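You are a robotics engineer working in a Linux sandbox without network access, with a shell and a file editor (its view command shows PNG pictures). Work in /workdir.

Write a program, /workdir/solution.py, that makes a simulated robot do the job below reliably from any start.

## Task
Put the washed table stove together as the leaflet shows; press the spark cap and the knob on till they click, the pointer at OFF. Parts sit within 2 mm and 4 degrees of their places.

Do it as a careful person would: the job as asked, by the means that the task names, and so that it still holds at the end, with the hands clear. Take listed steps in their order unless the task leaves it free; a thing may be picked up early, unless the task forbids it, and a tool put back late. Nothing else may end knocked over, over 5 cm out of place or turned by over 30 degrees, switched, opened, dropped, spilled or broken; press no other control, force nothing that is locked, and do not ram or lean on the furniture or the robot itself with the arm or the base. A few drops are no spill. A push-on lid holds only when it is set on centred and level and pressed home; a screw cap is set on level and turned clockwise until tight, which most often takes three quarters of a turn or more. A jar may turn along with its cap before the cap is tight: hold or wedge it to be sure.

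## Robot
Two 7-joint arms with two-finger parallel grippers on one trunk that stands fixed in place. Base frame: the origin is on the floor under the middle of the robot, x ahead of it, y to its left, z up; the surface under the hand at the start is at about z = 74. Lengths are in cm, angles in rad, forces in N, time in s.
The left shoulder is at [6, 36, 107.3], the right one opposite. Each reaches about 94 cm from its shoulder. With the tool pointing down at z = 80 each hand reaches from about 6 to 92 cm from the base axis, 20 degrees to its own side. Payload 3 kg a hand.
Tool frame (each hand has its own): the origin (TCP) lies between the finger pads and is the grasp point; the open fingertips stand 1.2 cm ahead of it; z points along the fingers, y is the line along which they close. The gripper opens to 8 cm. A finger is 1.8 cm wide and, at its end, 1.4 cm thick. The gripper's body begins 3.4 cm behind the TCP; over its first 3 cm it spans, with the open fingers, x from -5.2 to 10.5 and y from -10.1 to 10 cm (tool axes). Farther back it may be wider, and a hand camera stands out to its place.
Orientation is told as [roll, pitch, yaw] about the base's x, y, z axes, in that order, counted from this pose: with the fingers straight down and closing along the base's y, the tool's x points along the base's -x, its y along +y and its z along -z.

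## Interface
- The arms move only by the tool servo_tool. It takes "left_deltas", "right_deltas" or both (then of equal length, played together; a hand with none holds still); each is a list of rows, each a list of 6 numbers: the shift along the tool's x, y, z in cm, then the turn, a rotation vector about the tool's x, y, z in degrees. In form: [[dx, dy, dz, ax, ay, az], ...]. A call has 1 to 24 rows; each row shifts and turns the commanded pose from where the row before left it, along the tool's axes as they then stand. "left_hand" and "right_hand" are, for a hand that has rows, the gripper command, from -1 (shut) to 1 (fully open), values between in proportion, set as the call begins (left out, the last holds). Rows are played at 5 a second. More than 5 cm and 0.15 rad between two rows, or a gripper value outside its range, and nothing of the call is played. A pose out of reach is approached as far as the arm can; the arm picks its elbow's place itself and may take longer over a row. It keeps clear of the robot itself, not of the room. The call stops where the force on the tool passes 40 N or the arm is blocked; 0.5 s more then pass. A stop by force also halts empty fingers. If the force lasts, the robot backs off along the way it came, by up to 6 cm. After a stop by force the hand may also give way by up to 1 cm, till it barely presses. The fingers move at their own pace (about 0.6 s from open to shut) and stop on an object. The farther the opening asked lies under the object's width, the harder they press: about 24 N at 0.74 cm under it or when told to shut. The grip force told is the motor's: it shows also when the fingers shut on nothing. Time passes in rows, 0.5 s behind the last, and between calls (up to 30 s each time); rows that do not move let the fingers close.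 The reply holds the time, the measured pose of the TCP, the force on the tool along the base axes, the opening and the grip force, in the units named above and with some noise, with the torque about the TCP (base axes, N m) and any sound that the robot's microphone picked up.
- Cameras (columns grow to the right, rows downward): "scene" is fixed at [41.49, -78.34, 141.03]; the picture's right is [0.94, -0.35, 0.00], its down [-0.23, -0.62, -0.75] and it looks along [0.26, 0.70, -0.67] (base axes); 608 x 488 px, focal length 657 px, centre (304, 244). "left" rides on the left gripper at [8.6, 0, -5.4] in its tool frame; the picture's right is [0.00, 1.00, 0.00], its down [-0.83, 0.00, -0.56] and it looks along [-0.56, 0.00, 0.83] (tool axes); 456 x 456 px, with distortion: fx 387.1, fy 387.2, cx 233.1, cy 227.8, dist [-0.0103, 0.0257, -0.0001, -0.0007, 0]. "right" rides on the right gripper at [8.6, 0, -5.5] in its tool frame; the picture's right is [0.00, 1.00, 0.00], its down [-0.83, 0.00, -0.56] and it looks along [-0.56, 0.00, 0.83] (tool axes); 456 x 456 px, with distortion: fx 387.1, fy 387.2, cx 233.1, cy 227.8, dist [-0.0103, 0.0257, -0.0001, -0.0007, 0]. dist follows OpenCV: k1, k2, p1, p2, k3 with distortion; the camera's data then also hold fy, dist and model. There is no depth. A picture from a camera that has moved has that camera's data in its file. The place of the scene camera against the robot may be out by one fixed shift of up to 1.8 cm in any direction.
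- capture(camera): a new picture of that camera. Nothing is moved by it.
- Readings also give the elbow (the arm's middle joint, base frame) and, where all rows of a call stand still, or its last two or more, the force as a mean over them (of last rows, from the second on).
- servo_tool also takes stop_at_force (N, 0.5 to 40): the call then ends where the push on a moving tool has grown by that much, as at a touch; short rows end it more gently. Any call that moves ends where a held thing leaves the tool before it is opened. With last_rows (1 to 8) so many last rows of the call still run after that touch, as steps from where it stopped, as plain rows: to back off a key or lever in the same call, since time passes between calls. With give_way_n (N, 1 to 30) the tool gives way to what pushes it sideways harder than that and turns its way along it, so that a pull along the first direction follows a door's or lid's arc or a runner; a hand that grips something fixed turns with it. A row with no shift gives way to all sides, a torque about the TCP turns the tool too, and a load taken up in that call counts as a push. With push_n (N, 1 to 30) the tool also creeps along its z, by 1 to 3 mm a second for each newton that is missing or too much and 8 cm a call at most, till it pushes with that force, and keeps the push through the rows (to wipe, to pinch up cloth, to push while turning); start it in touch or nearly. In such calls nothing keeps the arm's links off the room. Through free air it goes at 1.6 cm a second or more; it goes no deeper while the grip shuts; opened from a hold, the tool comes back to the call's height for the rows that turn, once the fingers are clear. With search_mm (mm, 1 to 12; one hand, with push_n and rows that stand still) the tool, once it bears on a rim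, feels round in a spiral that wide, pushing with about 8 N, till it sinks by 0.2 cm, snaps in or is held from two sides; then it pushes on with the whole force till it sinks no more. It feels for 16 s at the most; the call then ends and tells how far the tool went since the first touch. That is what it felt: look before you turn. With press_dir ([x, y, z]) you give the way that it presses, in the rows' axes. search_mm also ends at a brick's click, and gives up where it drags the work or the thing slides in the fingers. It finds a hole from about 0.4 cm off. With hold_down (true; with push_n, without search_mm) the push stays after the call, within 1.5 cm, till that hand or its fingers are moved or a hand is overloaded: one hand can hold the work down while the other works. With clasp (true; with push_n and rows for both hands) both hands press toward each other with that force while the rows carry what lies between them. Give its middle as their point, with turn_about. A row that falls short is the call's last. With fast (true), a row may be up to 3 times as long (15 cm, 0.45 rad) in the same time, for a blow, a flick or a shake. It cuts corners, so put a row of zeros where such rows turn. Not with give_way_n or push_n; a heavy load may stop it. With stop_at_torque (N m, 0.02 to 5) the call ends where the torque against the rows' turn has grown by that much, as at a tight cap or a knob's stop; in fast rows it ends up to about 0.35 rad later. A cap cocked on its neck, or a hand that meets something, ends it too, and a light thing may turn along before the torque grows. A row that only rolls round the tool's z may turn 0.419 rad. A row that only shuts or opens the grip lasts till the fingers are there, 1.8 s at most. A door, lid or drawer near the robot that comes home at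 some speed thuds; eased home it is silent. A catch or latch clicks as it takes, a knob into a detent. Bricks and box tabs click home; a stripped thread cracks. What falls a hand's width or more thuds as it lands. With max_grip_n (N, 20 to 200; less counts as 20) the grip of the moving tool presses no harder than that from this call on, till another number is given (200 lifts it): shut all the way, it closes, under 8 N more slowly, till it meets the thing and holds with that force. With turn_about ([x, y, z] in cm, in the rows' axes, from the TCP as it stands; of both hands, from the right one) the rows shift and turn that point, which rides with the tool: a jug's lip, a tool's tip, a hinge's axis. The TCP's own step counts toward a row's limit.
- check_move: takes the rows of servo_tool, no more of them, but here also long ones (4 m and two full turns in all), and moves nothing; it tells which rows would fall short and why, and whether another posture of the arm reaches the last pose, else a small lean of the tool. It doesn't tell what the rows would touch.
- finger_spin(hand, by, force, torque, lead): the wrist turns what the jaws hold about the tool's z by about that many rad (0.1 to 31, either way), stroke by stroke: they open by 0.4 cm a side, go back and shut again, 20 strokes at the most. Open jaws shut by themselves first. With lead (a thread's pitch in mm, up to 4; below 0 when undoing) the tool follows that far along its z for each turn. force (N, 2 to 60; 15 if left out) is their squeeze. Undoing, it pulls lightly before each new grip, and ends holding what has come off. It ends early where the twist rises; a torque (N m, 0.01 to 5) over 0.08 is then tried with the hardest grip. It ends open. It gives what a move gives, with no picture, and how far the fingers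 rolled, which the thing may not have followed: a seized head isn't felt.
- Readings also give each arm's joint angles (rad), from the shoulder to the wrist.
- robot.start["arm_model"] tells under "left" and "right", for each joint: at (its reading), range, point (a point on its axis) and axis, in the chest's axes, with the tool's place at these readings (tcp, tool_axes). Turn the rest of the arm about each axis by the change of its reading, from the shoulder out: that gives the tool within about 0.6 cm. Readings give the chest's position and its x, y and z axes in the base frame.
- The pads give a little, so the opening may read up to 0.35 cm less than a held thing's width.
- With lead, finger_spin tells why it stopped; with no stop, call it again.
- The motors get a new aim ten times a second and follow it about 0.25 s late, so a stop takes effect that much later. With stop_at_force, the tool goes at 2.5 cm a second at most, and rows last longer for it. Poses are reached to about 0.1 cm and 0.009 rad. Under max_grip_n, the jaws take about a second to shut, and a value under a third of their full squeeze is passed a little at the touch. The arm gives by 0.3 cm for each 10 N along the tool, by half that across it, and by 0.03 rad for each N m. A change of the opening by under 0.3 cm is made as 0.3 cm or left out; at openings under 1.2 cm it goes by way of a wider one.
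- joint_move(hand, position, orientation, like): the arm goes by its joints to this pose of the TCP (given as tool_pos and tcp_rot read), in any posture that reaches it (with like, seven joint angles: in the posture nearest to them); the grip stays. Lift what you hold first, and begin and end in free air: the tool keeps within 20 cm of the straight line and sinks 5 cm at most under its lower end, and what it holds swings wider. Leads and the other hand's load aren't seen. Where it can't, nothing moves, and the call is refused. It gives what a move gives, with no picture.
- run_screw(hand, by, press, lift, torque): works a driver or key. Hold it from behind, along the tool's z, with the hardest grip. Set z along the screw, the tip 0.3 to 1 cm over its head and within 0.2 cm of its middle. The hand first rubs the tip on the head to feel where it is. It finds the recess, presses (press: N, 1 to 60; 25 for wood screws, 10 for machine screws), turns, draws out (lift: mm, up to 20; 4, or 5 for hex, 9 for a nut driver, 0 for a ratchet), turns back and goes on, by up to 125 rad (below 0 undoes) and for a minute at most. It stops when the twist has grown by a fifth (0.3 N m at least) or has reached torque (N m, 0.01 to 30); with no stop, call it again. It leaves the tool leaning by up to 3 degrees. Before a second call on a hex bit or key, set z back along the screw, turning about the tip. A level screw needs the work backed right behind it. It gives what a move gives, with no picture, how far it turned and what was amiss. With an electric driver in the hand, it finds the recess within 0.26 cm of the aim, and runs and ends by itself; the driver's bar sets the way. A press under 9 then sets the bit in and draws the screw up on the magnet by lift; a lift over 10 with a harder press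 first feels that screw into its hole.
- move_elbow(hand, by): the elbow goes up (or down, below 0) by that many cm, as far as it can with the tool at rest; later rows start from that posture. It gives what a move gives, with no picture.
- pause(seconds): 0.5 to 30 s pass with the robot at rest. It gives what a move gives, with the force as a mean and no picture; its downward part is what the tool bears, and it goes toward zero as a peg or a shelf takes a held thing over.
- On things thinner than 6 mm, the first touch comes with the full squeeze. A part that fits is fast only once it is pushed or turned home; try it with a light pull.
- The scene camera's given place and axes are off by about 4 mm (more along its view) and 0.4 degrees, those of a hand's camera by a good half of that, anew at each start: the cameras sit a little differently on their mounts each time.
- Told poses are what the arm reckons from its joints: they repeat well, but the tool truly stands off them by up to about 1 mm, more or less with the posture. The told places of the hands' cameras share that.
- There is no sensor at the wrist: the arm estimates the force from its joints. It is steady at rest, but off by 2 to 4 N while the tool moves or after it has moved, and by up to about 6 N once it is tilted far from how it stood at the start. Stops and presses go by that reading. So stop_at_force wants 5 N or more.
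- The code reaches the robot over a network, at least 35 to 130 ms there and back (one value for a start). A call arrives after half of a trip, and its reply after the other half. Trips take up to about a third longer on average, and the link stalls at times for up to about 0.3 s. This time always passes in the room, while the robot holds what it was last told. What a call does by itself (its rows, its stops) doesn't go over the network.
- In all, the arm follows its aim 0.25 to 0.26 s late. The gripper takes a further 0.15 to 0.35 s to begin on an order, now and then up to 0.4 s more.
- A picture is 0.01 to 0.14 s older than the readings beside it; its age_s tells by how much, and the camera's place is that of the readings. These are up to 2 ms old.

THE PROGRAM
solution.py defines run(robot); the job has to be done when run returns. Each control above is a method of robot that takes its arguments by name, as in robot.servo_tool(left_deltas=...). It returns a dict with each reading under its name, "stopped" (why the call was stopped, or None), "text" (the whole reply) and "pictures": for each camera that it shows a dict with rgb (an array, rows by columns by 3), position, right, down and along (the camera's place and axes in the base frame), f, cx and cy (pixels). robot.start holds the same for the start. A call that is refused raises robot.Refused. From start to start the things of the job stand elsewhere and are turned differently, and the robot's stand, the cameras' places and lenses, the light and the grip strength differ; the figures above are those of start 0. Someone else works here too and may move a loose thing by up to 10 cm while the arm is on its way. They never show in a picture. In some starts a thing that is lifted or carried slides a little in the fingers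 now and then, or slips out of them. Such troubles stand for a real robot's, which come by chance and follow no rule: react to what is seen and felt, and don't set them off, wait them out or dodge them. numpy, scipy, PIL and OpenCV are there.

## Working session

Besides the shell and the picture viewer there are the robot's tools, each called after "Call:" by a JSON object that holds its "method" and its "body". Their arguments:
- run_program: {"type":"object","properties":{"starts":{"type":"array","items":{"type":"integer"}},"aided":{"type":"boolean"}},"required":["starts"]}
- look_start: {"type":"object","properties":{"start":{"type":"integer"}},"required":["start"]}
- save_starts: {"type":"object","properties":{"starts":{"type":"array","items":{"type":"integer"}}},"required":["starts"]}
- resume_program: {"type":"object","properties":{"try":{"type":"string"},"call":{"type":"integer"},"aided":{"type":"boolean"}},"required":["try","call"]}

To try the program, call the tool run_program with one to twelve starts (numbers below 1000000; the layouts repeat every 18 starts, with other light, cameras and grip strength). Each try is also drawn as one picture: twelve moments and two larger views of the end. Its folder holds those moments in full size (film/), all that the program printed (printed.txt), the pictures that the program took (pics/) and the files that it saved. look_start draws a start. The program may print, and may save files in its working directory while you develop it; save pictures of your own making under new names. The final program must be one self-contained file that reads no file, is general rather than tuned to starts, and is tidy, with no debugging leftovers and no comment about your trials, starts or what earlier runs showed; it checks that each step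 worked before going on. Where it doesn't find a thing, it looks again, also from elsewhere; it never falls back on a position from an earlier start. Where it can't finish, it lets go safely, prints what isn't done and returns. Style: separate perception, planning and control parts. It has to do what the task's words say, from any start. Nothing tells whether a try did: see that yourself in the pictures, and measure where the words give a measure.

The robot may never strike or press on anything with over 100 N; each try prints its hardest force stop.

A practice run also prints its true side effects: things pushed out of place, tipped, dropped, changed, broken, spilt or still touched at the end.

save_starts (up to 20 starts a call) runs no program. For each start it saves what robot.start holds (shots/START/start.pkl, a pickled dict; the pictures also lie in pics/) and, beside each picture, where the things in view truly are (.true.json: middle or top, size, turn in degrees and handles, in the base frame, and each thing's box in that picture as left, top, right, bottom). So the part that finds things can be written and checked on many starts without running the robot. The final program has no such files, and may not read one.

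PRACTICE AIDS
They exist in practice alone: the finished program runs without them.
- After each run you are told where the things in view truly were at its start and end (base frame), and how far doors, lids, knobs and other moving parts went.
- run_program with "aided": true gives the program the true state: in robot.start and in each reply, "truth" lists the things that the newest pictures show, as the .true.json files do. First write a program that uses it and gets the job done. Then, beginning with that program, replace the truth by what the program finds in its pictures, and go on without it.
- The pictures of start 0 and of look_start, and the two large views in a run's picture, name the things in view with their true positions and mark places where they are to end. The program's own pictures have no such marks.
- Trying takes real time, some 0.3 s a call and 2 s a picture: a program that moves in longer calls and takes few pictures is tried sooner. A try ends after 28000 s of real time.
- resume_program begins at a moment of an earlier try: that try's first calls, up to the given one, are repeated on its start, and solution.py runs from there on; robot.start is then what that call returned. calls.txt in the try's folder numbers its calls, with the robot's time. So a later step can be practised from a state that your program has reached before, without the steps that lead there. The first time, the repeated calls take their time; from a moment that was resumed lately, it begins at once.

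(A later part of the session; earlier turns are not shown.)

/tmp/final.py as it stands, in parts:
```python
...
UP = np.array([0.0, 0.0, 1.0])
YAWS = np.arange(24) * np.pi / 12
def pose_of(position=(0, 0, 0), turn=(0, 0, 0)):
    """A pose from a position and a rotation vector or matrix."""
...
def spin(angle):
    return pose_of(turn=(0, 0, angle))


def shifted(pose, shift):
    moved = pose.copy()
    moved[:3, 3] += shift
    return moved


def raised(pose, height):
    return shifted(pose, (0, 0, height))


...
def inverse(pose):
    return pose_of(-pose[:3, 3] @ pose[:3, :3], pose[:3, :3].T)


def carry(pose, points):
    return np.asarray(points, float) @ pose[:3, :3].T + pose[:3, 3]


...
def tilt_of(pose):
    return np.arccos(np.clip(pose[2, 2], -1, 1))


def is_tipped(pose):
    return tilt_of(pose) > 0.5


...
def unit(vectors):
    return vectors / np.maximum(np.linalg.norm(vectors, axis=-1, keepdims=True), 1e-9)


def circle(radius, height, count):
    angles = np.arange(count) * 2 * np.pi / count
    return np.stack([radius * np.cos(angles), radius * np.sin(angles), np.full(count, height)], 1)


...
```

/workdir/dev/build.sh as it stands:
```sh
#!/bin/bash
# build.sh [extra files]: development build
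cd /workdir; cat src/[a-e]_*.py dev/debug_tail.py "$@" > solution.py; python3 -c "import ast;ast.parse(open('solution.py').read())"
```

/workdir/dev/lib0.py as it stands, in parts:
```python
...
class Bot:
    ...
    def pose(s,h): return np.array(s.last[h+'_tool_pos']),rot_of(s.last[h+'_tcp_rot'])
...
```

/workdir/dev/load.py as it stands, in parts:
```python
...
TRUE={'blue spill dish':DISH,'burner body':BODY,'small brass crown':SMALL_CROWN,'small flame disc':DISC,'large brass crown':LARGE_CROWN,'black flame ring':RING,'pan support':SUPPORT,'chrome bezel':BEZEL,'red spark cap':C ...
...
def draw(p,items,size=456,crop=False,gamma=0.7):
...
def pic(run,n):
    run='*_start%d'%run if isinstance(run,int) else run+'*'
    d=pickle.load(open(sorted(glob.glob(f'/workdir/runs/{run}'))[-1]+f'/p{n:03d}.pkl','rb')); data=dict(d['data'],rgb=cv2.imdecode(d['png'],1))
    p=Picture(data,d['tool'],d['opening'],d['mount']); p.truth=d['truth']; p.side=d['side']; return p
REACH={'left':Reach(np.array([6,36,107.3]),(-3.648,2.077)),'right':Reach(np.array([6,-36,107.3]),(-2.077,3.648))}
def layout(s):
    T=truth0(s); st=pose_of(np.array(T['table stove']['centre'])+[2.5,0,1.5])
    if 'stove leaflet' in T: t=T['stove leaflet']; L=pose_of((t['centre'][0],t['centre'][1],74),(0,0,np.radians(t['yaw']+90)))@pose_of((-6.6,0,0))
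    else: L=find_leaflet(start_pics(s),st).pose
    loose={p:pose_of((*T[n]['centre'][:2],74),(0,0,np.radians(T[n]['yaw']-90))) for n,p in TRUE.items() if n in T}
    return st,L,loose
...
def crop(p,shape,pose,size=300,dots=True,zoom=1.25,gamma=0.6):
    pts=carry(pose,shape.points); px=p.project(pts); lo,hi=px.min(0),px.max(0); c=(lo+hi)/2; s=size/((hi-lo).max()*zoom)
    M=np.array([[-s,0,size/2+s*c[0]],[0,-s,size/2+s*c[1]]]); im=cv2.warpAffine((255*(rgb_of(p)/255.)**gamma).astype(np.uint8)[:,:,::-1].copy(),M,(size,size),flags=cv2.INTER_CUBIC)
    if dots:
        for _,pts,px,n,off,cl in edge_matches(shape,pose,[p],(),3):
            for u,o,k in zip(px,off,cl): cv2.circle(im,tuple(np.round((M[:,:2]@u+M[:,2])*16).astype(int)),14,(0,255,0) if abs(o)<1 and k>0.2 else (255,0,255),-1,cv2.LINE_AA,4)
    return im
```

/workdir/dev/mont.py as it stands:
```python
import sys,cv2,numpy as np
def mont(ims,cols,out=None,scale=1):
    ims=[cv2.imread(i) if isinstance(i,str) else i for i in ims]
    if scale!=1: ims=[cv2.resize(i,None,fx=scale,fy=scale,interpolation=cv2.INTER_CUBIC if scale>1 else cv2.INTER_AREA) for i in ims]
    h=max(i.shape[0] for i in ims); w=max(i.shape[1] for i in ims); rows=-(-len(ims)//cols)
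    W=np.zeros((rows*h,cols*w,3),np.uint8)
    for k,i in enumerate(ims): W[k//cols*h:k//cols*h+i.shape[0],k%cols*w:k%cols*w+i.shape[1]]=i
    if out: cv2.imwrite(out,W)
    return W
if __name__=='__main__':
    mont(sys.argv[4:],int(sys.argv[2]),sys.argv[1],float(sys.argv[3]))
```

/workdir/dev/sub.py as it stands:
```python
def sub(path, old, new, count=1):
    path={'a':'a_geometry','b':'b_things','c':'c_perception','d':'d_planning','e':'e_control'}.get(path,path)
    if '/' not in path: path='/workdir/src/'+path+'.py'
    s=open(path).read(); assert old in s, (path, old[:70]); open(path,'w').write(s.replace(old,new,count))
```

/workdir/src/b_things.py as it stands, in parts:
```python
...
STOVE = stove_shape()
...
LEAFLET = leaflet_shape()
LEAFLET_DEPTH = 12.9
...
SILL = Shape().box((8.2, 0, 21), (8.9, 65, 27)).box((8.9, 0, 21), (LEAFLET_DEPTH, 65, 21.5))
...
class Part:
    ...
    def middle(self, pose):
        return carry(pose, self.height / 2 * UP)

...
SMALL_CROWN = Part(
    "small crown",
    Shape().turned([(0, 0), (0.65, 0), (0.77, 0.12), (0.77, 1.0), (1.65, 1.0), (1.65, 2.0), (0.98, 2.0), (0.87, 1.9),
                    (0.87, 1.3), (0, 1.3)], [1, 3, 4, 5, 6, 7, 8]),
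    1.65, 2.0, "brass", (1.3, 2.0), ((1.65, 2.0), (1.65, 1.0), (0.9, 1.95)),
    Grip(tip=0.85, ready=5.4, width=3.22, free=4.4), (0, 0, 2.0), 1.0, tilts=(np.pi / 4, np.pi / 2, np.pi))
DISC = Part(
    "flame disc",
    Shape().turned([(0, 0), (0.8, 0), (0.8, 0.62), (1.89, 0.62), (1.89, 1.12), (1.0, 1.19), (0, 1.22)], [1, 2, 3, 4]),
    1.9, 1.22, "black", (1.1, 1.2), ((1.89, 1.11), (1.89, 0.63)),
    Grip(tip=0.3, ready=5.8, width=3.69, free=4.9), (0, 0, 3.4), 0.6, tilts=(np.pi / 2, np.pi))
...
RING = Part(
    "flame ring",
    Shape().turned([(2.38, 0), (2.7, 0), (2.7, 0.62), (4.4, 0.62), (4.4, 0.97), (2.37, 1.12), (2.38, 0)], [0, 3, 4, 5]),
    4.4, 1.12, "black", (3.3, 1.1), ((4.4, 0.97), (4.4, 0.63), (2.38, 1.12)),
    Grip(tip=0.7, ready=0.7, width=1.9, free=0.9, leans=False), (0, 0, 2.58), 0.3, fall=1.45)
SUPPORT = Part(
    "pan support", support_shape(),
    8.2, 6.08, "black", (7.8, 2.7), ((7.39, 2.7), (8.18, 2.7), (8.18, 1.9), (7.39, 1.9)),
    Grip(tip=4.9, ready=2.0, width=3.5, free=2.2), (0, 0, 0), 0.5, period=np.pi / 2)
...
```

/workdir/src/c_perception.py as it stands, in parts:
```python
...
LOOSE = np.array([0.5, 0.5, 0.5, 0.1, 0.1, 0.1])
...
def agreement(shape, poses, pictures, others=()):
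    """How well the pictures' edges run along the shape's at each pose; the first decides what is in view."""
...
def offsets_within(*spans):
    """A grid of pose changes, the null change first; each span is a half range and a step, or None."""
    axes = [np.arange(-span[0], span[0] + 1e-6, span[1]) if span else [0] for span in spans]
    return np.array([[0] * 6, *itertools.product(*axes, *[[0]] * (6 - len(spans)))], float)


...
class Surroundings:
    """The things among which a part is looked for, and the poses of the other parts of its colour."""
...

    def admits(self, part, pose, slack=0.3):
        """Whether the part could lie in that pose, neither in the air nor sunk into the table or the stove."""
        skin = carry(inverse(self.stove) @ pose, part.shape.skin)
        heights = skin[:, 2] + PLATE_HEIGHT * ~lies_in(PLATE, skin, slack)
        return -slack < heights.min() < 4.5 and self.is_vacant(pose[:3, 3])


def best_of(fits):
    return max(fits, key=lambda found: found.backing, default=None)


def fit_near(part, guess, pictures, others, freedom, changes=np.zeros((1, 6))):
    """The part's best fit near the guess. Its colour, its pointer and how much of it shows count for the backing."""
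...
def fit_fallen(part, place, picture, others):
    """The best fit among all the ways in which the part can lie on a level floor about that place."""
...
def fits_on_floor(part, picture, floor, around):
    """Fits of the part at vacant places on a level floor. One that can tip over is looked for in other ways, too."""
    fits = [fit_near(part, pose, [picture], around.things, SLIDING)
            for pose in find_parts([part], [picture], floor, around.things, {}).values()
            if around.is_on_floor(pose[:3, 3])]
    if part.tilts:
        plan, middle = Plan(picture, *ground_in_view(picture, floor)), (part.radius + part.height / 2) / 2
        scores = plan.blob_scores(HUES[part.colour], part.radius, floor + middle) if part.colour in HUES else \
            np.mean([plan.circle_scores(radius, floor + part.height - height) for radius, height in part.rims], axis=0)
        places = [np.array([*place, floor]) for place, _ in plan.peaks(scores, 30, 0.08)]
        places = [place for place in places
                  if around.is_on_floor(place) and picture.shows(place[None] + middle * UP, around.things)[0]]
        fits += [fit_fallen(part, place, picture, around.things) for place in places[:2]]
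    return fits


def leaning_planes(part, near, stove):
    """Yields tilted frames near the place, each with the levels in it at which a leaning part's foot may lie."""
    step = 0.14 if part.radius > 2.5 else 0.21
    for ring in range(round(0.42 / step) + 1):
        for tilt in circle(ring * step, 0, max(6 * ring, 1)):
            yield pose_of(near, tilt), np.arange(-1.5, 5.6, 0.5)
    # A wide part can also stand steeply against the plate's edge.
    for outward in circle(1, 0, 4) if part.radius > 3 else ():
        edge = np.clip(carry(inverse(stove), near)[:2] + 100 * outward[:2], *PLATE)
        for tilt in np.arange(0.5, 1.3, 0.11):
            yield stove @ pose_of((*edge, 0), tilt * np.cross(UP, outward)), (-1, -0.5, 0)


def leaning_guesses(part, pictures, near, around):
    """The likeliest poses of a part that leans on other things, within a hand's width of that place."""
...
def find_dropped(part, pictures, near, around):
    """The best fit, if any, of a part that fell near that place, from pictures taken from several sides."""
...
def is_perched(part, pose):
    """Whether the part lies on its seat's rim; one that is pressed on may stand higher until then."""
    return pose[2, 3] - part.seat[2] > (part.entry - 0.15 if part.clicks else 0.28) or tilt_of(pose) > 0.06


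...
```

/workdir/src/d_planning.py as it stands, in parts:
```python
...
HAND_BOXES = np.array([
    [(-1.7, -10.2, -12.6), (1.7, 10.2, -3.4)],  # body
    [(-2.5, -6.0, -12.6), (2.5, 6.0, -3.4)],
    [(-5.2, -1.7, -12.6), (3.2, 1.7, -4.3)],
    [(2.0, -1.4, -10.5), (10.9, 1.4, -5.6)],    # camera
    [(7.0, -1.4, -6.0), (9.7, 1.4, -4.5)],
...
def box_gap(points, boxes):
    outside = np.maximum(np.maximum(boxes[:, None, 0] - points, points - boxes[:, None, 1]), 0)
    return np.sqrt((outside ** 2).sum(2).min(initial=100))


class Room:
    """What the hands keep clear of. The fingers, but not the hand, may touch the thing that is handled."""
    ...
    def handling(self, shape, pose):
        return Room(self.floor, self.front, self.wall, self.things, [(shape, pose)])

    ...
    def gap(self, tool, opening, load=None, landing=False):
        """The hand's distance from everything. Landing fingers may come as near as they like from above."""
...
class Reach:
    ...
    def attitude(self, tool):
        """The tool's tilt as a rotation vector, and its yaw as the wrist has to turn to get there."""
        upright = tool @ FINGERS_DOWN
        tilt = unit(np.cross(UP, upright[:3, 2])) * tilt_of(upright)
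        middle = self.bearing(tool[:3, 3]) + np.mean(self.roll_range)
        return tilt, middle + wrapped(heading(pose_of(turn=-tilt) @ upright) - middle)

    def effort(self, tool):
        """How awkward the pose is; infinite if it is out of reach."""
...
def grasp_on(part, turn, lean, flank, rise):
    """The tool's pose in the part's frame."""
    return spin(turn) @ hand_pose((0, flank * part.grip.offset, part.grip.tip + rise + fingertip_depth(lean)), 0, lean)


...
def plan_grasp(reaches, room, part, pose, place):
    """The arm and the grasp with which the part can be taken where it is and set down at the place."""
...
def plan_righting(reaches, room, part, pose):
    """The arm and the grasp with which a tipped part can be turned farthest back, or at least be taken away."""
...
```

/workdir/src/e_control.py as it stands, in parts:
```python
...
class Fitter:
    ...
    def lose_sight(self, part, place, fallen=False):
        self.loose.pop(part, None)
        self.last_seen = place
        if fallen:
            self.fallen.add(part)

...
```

```bash
cd /workdir && cp -r src src_bak20 && cd dev && cat > q5.py <<'E'
from load import *
def world(name,n,part):
    T=pic(name,n).truth; st,L,_=layout(int(name.split('start')[1])%18); poses={}
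    for k,q in TRUE.items():
        if k in T and q is not part: poses[q]=pose_of(np.array(T[k]['centre'])-q.height/2*UP,(0,0,np.radians(T[k]['yaw']-90)))
    things=[(STOVE,st),(LEAFLET,L)]+[(q.shape,x) for q,x in poses.items()]
    around=Surroundings(st,things,{q:x for q,x in poses.items() if q.colour==part.colour and q is not SUPPORT})
    room=Room(74,st[0,3]-23,L[0,3]+LEAFLET_DEPTH,things+[(SILL,pose_of(L[:3,3]))])
    return st,around,room,T
if __name__=='__main__':
    name='036_start235'; st,around,room,T=world(name,83,RING); print(T['black flame ring'])
    pics=[pic(name,83),pic(name,82)]
    f=find_dropped(RING,pics,st[:3,3],around); pose=f.pose; print(pose)
    ar=room.handling(RING.shape,pose); part=RING
    for turn in YAWS:
        g=grasp_on(part,turn,0,1,0); tool=pose@g
        print(round(turn,2),[round(r.effort(tool),1) for r in REACH.values()],[round(ar.gap(shifted(tool,h*pose[:3,2]),1.9,landing=True),2) for h in (0,1.5,3)],round(box_gap(carry(inverse(tool),room.points),HAND_BOXES),2))
    name='036_start236'
    for n in (32,33,34):
        st,around,room,T=world(name,n,SMALL_CROWN); print(T['small brass crown'])
        pics=[pic(name,n),pic(name,n-1)]
        t=time.time(); f=find_dropped(SMALL_CROWN,pics,st[:3,3],around); print(time.time()-t)
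E
python3 q5.py
```

```text
{'name': 'black flame ring', 'centre': [59.0, 14.9, 82.2], 'size': [8.8, 8.8, 1.1], 'yaw': -45.0, 'tilt': 39, 'foot_top_z': [78.4, 86.0]}
dropped flame ring [58.99 14.86 82.2 ] 0.68:0.69 [59.52 14.38 80.58] 0.19:0.36 2
[[ 0.95  0.1  -0.28 59.14]
 [ 0.08  0.82  0.56 14.54]
 [ 0.29 -0.56  0.78 81.76]
 [ 0.    0.    0.    1.  ]]
0.0 [inf, inf] [np.float64(0.98), np.float64(3.8), np.float64(6.34)] 2.96
0.26 [inf, inf] [np.float64(1.31), np.float64(3.9), np.float64(5.39)] 2.51
0.52 [inf, inf] [np.float64(1.47), np.float64(3.3), np.float64(4.74)] 1.88
0.79 [inf, inf] [np.float64(1.18), np.float64(2.61), np.float64(4.03)] 1.18
1.05 [inf, inf] [np.float64(0.93), np.float64(2.63), np.float64(5.45)] 1.22
1.31 [inf, inf] [np.float64(0.77), np.float64(2.96), np.float64(5.21)] 1.84
1.57 [inf, inf] [np.float64(0.7), np.float64(3.72), np.float64(7.18)] 2.23
1.83 [inf, inf] [np.float64(0.68), np.float64(4.58), np.float64(7.18)] 3.43
2.09 [inf, inf] [np.float64(0.69), np.float64(5.68), np.float64(7.18)] 4.33
2.36 [inf, inf] [np.float64(0.74), np.float64(5.35), np.float64(7.18)] 4.18
2.62 [inf, inf] [np.float64(0.75), np.float64(4.92), np.float64(7.18)] 3.84
2.88 [inf, inf] [np.float64(0.8), np.float64(3.76), np.float64(7.18)] 3.34
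3.14 [inf, inf] [np.float64(0.98), np.float64(3.8), np.float64(7.18)] 2.96
3.4 [inf, inf] [np.float64(1.31), np.float64(3.9), np.float64(5.39)] 2.51
3.67 [inf, inf] [np.float64(1.47), np.float64(3.3), np.float64(4.74)] 1.88
3.93 [inf, inf] [np.float64(1.18), np.float64(2.61), np.float64(4.03)] 1.18
4.19 [inf, inf] [np.float64(0.93), np.float64(2.63), np.float64(5.45)] 1.22
4.45 [inf, inf] [np.float64(0.77), np.float64(2.96), np.float64(5.21)] 1.84
4.71 [inf, inf] [np.float64(0.7), np.float64(3.72), np.float64(7.18)] 2.23
4.97 [inf, inf] [np.float64(0.68), np.float64(4.58), np.float64(5.89)] 3.43
5.24 [inf, inf] [np.float64(0.69), np.float64(4.44), np.float64(6.85)] 3.02
5.5 [inf, inf] [np.float64(0.74), np.float64(3.82), np.float64(7.18)] 2.42
5.76 [inf, inf] [np.float64(0.75), np.float64(4.92), np.float64(7.18)] 2.43
6.02 [inf, inf] [np.float64(0.8), np.float64(3.76), np.float64(6.33)] 3.0
{'name': 'small brass crown', 'centre': [65.0, 3.9, 80.7], 'size': [3.3, 3.3, 2.0], 'yaw': -132.0, 'tilt': 148, 'foot_top_z': [78.6, 82.8]}
dropped small crown [64.98  3.36 79.97] 0.56:0.40 [64.97  3.63 80.44] 2.92:0.38 [65.68  4.4  80.17] 0.79:0.32 8
11.865629434585571
{'name': 'small brass crown', 'centre': [65.0, 3.9, 80.7], 'size': [3.3, 3.3, 2.0], 'yaw': -132.0, 'tilt': 148, 'foot_top_z': [78.6, 82.8]}
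dropped small crown [64.99  3.36 79.89] 0.57:0.41 [64.95  3.67 80.41] 2.99:0.33 [65.69  4.4  80.17] 0.79:0.29 6
10.317861557006836
{'name': 'small brass crown', 'centre': [65.0, 3.9, 80.7], 'size': [3.3, 3.3, 2.0], 'yaw': -132.0, 'tilt': 148, 'foot_top_z': [78.6, 82.8]}
dropped small crown [65.01  3.35 79.92] 0.56:0.42 [64.98  3.63 80.44] 3.08:0.36 [65.04  4.03 80.27] 0.06:0.36 10
11.601333856582642
```

```bash
cd /workdir/dev && cat > q6.py <<'E'
from q5 import *
import load
name='036_start236'; part=SMALL_CROWN
ims=[]
for n in (32,34):
    st,around,room,T=world(name,n,part); pics=[pic(name,n),pic(name,n-1)]
    best=[]
    for az in YAWS:
        pose=pose_of((65.0,3.9,80.7))@spin(az)@pose_of(turn=(0,np.radians(148),0))@pose_of((0,0,-1))
        f=fit_near(part,pose,pics,around.things,LOOSE,offsets_within((0.45,0.15),(0.45,0.15),(0.3,0.3)))
        best.append((f.backing,az,f))
    best.sort(key=lambda b:-b[0])
    for b,az,f in best[:3]: print(n,round(b,2),round(az,2),part.middle(f.pose),round(tilt_of(f.pose),2),f.count,around.admits(part,f.pose))
    ims+=[crop(p,part.shape,best[0][2].pose,300) for p in pics]
cv2.imwrite('m1.png',np.hstack(ims))
E
python3 q6.py
```

```text
32 0.87 5.24 [64.94  3.88 80.83] 2.58 246 True
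32 0.86 4.71 [64.93  3.88 80.84] 2.57 246 True
32 0.86 4.97 [64.93  3.88 80.84] 2.57 246 True
34 0.88 4.19 [64.99  3.88 80.77] 2.58 250 True
34 0.88 4.71 [64.99  3.88 80.77] 2.58 249 True
34 0.88 5.24 [65.    3.88 80.78] 2.58 249 True
```

View /workdir/dev/m1.png

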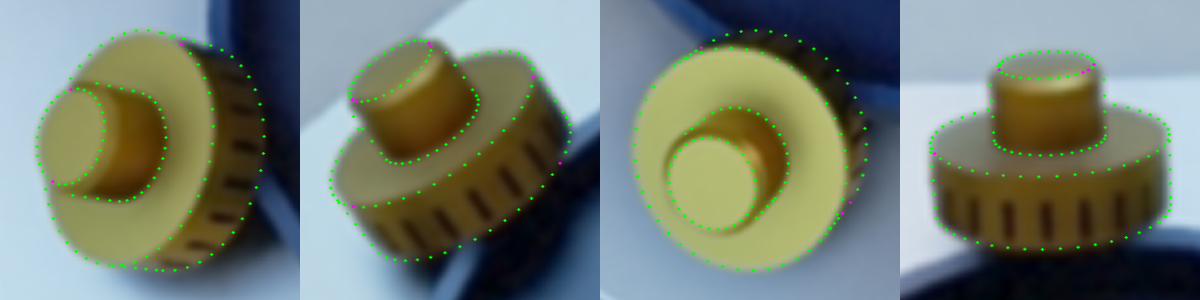

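```bash
cd /workdir/dev && cat > p21.py <<'E'
from sub import sub
sub('e','for force in (9, 16, 22, 27, 32):','for force in (9, 16, 22, 26, 30):')
sub('e','''OFF_TURN = 0.04 ''','''OFF_SEAT = 0.45     # a part farther than this off its seat lies beside it
OFF_TURN = 0.04 ''')
sub('e','''        found = {"perched": is_perched(part, pose),
''','''        found = {"perched": is_perched(part, pose),
                 "beside its seat": np.hypot(*(pose - part.home)[:2, 3]) > OFF_SEAT,
''')
sub('e','''from several sides; forgets those that are not there."""''','''from several sides; forgets the first that is not there."""''')
sub('e','''                self.lose_sight(part, carry(self.stove, part.seat), fallen=True)
''','''                self.lose_sight(part, carry(self.stove, part.seat), fallen=True)
                return
''')
sub('d','if part.grip.leans else (0,)','if part.grip.leans or is_tipped(pose) else (0,)')
sub('c','''def find_dropped(''','''def tumbled_guesses(part, seen, pictures, others):
    """The likeliest poses, at any attitude, of a small part that the first picture shows about at that pose."""
    middle, starts = part.middle(seen), []
    shifts = [length * unit(pictures[0].eye - middle) + pictures[0].camera[:3, :3] @ aside[:3]
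              for length in (0, -0.4, 0.4, 0.8, 1.2, 1.6, 2.0) for aside in offsets_within((0.5, 0.25), (0.5, 0.25))]
    for tilt in np.linspace(0, np.pi, 10):
        for turn in circle(tilt, 0, int(16 * np.sin(tilt)) + 1):
            upright = pose_of(middle, turn) @ pose_of(-part.height / 2 * UP)
            poses = [shifted(upright, shift) for shift in shifts]
            scores = agreement(part.bare_shape, poses, pictures, others)
            starts.append((scores.max(), poses[scores.argmax()]))
    return [pose for _, pose in sorted(starts, key=lambda start: -start[0])[:3]]


def find_dropped(''')
sub('c','''        for guess in leaning_guesses(part, pictures, near, around):
''','''        tumbled = tumbled_guesses(part, best_of(fits).pose, pictures, around.things) if fits and part.tilts else []
        for guess in tumbled + leaning_guesses(part, pictures, near, around):
''')
E
python3 p21.py; sed -i 's/upright = pose_of(middle, turn)/tumbled = pose_of(middle, turn)/; s/poses = \[shifted(upright, shift) for shift in shifts\]/poses = [shifted(tumbled, shift) for shift in shifts]/' ../src/c_perception.py
cat > q7.py <<'E'
from q5 import *
name='036_start236'
for n in (32,33,34):
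    st,around,room,T=world(name,n,SMALL_CROWN)
    pics=[pic(name,n),pic(name,n-1)]
    t=time.time(); f=find_dropped(SMALL_CROWN,pics,st[:3,3],around); print(time.time()-t)
c=plan_righting(REACH,room,SMALL_CROWN,f.pose); print(c and (c[0],REACH[c[0]].attitude(f.pose@c[1])))
name='036_start235'; st,around,room,T=world(name,83,RING)
f=find_dropped(RING,[pic(name,83),pic(name,82)],st[:3,3],around)
c=plan_grasp(REACH,room,RING,f.pose,st@raised(RING.home,RING.fall)); print(c and (c[0],REACH[c[0]].attitude(f.pose@c[1]),c[1]))
E
python3 q7.py
```

```text
dropped small crown [64.94  3.88 80.83] 2.57:0.81 [64.93  3.88 80.84] 2.57:0.81 [64.94  3.88 80.83] 2.58:0.79 11
13.442394018173218
dropped small crown [64.96  3.9  80.74] 2.58:0.82 [64.96  3.9  80.74] 2.57:0.82 [64.99  3.36 79.89] 0.57:0.41 9
12.083346128463745
dropped small crown [64.99  3.88 80.77] 2.58:0.83 [64.99  3.88 80.77] 2.58:0.83 [65.01  3.35 79.92] 0.56:0.42 13
13.57970905303955
('right', (array([ 0.18,  0.01, -0.  ]), np.float64(1.6083288085763368)))
dropped flame ring [58.99 14.86 82.2 ] 0.68:0.69 [59.52 14.38 80.58] 0.19:0.36 2
('left', (array([-0.54, -0.06,  0.  ]), np.float64(-0.33666722318267794)), array([[-0.94,  0.26, -0.23,  0.  ],
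       [ 0.25,  0.97,  0.06,  0.  ],
       [ 0.24,  0.  , -0.97,  2.08],
       [ 0.  ,  0.  ,  0.  ,  1.  ]]))
```

```bash
cd /workdir/dev && cat > q8.py <<'E'
from q3 import *
jobs=[]
for d in sorted(sum((glob.glob(f'/workdir/runs/{r}*') for r in sys.argv[1:]),[])):
    for l in open(d+'/notes.txt'):
        m=re.match(r'\[.* p(\d+)\] dropped (.*?) \[(.*)',l)
        if m and m.group(2) in ('small crown','flame disc','bezel','spark cap','knob'):
            v=[float(x) for x in re.findall(r'-?\d+\.\d*(?:e-?\d+)?',m.group(3))[:5]]
            if v[4]<0.65: jobs.append((os.path.basename(d),int(m.group(1)),m.group(2),v))
print(len(jobs))
with Pool(2) as P: print('\n'.join(P.map(one,jobs,1)))
E
timeout 570 python3 q8.py 034 035 036
```

```text
12
034/222:52 bezel       tilt   0 old ok  0.64 new ok  0.62 13s
035/232:127 spark cap   tilt  90 old BAD 0.20 new BAD 0.19 4s
035/232:129 spark cap   tilt  90 old BAD 0.37 new BAD 0.37 5s
035/233:103 bezel       tilt   0 old ok  0.60 new ok  0.65 12s
035/234:100 bezel       tilt   0 old ok  0.63 new ok  0.62 12s
036/230:101 bezel       tilt   0 old ok  0.57 new ok  0.61 8s
036/235:59 flame disc  tilt   0 old ok  0.39 new BAD 0.40 12s
036/235:60 flame disc  tilt   0 old BAD 0.64 new BAD 0.64 5s
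036/236:32 small crown tilt 148 old ok  0.37 new ok  0.81 13s
036/236:33 small crown tilt 148 old BAD 0.31 new ok  0.82 12s
036/236:34 small crown tilt 148 old BAD 0.36 new ok  0.83 13s
036/237:77 bezel       tilt   0 old ok  0.62 new ok  0.65 12s
```

```bash
cd /workdir/dev && cat > q9.py <<'E'
from q5 import *
name='036_start235'; st,around,room,T=world(name,60,DISC); pics=[pic(name,60),pic(name,59)]
t=T['pan support']; sup=pose_of((*t['centre'][:2],74),(0,0,np.radians(t['yaw']-90)))
f=find_dropped(DISC,pics,st[:3,3],around)
d=np.linalg.norm(carry(sup,SUPPORT.shape.skin)-DISC.middle(f.pose),axis=1); print(np.sort(d)[:5], f.count)
cv2.imwrite('m1.png',np.hstack([draw(p,[(DISC.shape,f.pose,around.things)],440) for p in pics]))
E
python3 q9.py
```

```text
dropped flame disc [66.87 39.62 75.89] 1.57:0.64 [66.86 39.6  75.91] 1.58:0.61 [56.48  7.3  80.89] 1.57:0.36 4
[0.05 0.45 0.45 0.48 0.48] 42
```

View /workdir/dev/m1.png

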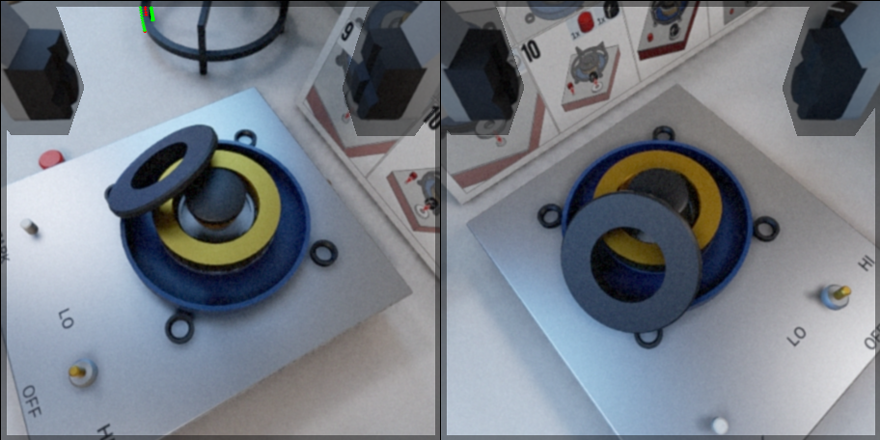

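```bash
cd /workdir/dev && cat > p22.py <<'E'
from sub import sub
sub('c','''    def admits(self, part, pose, slack=0.3):''','''    def is_taken(self, place):
        """Whether the place lies within one of the parts that look alike."""
        return any(np.linalg.norm(carry(pose, part.shape.skin) - place, axis=1).min() < 0.55
                   for part, pose in self.alike.items())

    def admits(self, part, pose, slack=0.3):''')
sub('c','''        fits += [fit_fallen(part, place, picture, around.things) for place in places[:2]]
    return fits
''','''        fallen = [fit_fallen(part, place, picture, around.things) for place in places[:2]]
        fits += [found for found in fallen if not around.is_taken(part.middle(found.pose))]
    return fits
''')
sub('c','''    step = 0.14 if part.radius > 2.5 else 0.21
    for ring in range(round(0.42 / step) + 1):
''','''    step, steps = (0.14, 5) if part.radius > 2.5 else (0.21, 2)
    for ring in range(steps + 1):
''')
E
python3 p22.py; cat > q7.py <<'E'
from q5 import *
name='036_start235'
for n in (59,60,61):
    st,around,room,T=world(name,n,RING); t=time.time()
    f=find_dropped(RING,[pic(name,n),pic(name,n-1)],st[:3,3],around); print(time.time()-t)
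st,around,room,T=world(name,60,DISC); t=T['pan support']; around.alike[SUPPORT]=pose_of((*t['centre'][:2],74),(0,0,np.radians(t['yaw']-90)))
f=find_dropped(DISC,[pic(name,60),pic(name,59)],st[:3,3],around)
E
python3 q7.py; timeout 520 python3 q3.py 035 036
```

```text
dropped flame ring [58.94 14.82 82.3 ] 0.69:0.65 [58.93 14.82 82.33] 0.68:0.63 [59.04 14.45 81.93] 0.32:0.37 3
33.420809507369995
dropped flame ring [58.95 14.8  82.25] 0.68:0.65 [62.95 10.28 80.46] 0.16:0.15 2
35.32493877410889
dropped flame ring [58.97 14.82 82.23] 0.68:0.67 [58.91 14.47 81.54] 0.58:0.28 [58.97 14.58 81.13] 0.23:0.25 3
34.60549831390381
dropped flame disc [56.48  7.3  80.89] 1.57:0.36 [61.42 10.34 82.06] 0.21:0.35 [56.34  7.18 81.76] 1.35:0.34 7
Still running in the background as job /tmp/bash_jobs.1000/a8f9ff971157 (pid 9579).
```

```bash
cat /tmp/bash_jobs.1000/a8f9ff971157/stdout | tail -n 20; cd /workdir; bash dev/build.sh dev/hook_slip.py
```

```text
dropped flame ring [58.94 14.82 82.3 ] 0.69:0.65 [58.93 14.82 82.33] 0.68:0.63 [59.04 14.45 81.93] 0.32:0.37 3
33.420809507369995
dropped flame ring [58.95 14.8  82.25] 0.68:0.65 [62.95 10.28 80.46] 0.16:0.15 2
35.32493877410889
dropped flame ring [58.97 14.82 82.23] 0.68:0.67 [58.91 14.47 81.54] 0.58:0.28 [58.97 14.58 81.13] 0.23:0.25 3
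34.60549831390381
dropped flame disc [56.48  7.3  80.89] 1.57:0.36 [61.42 10.34 82.06] 0.21:0.35 [56.34  7.18 81.76] 1.35:0.34 7
63 cases; 51 right before and after with backing over 0.66
035/230:29 burner body tilt   0 old ok  0.64 new ok  0.65 2s
035/230:60 flame ring  tilt   0 old BAD 0.47 new BAD 0.00 35s
035/231:88 flame ring  tilt  62 old BAD 0.42 new ok  0.75 35s
035/233:73 flame ring  tilt   0 old ok  0.59 new ok  0.58 39s
035/233:103 bezel       tilt   0 old ok  0.60 new ok  0.65 12s
035/234:100 bezel       tilt   0 old ok  0.63 new ok  0.62 12s
035/235:43 flame disc  tilt  90 old BAD 0.79 new ok  0.86 4s
036/230:101 bezel       tilt   0 old ok  0.57 new ok  0.61 7s
036/231:33 flame disc  tilt 180 old ok  0.77 new BAD 0.63 5s
036/235:60 flame disc  tilt   0 old BAD 0.64 new BAD 0.64 4s
036/237:77 bezel       tilt   0 old ok  0.62 new ok  0.65 11s
036/238:98 bezel       tilt   0 old ok  0.67 new ok  0.63 7s
```

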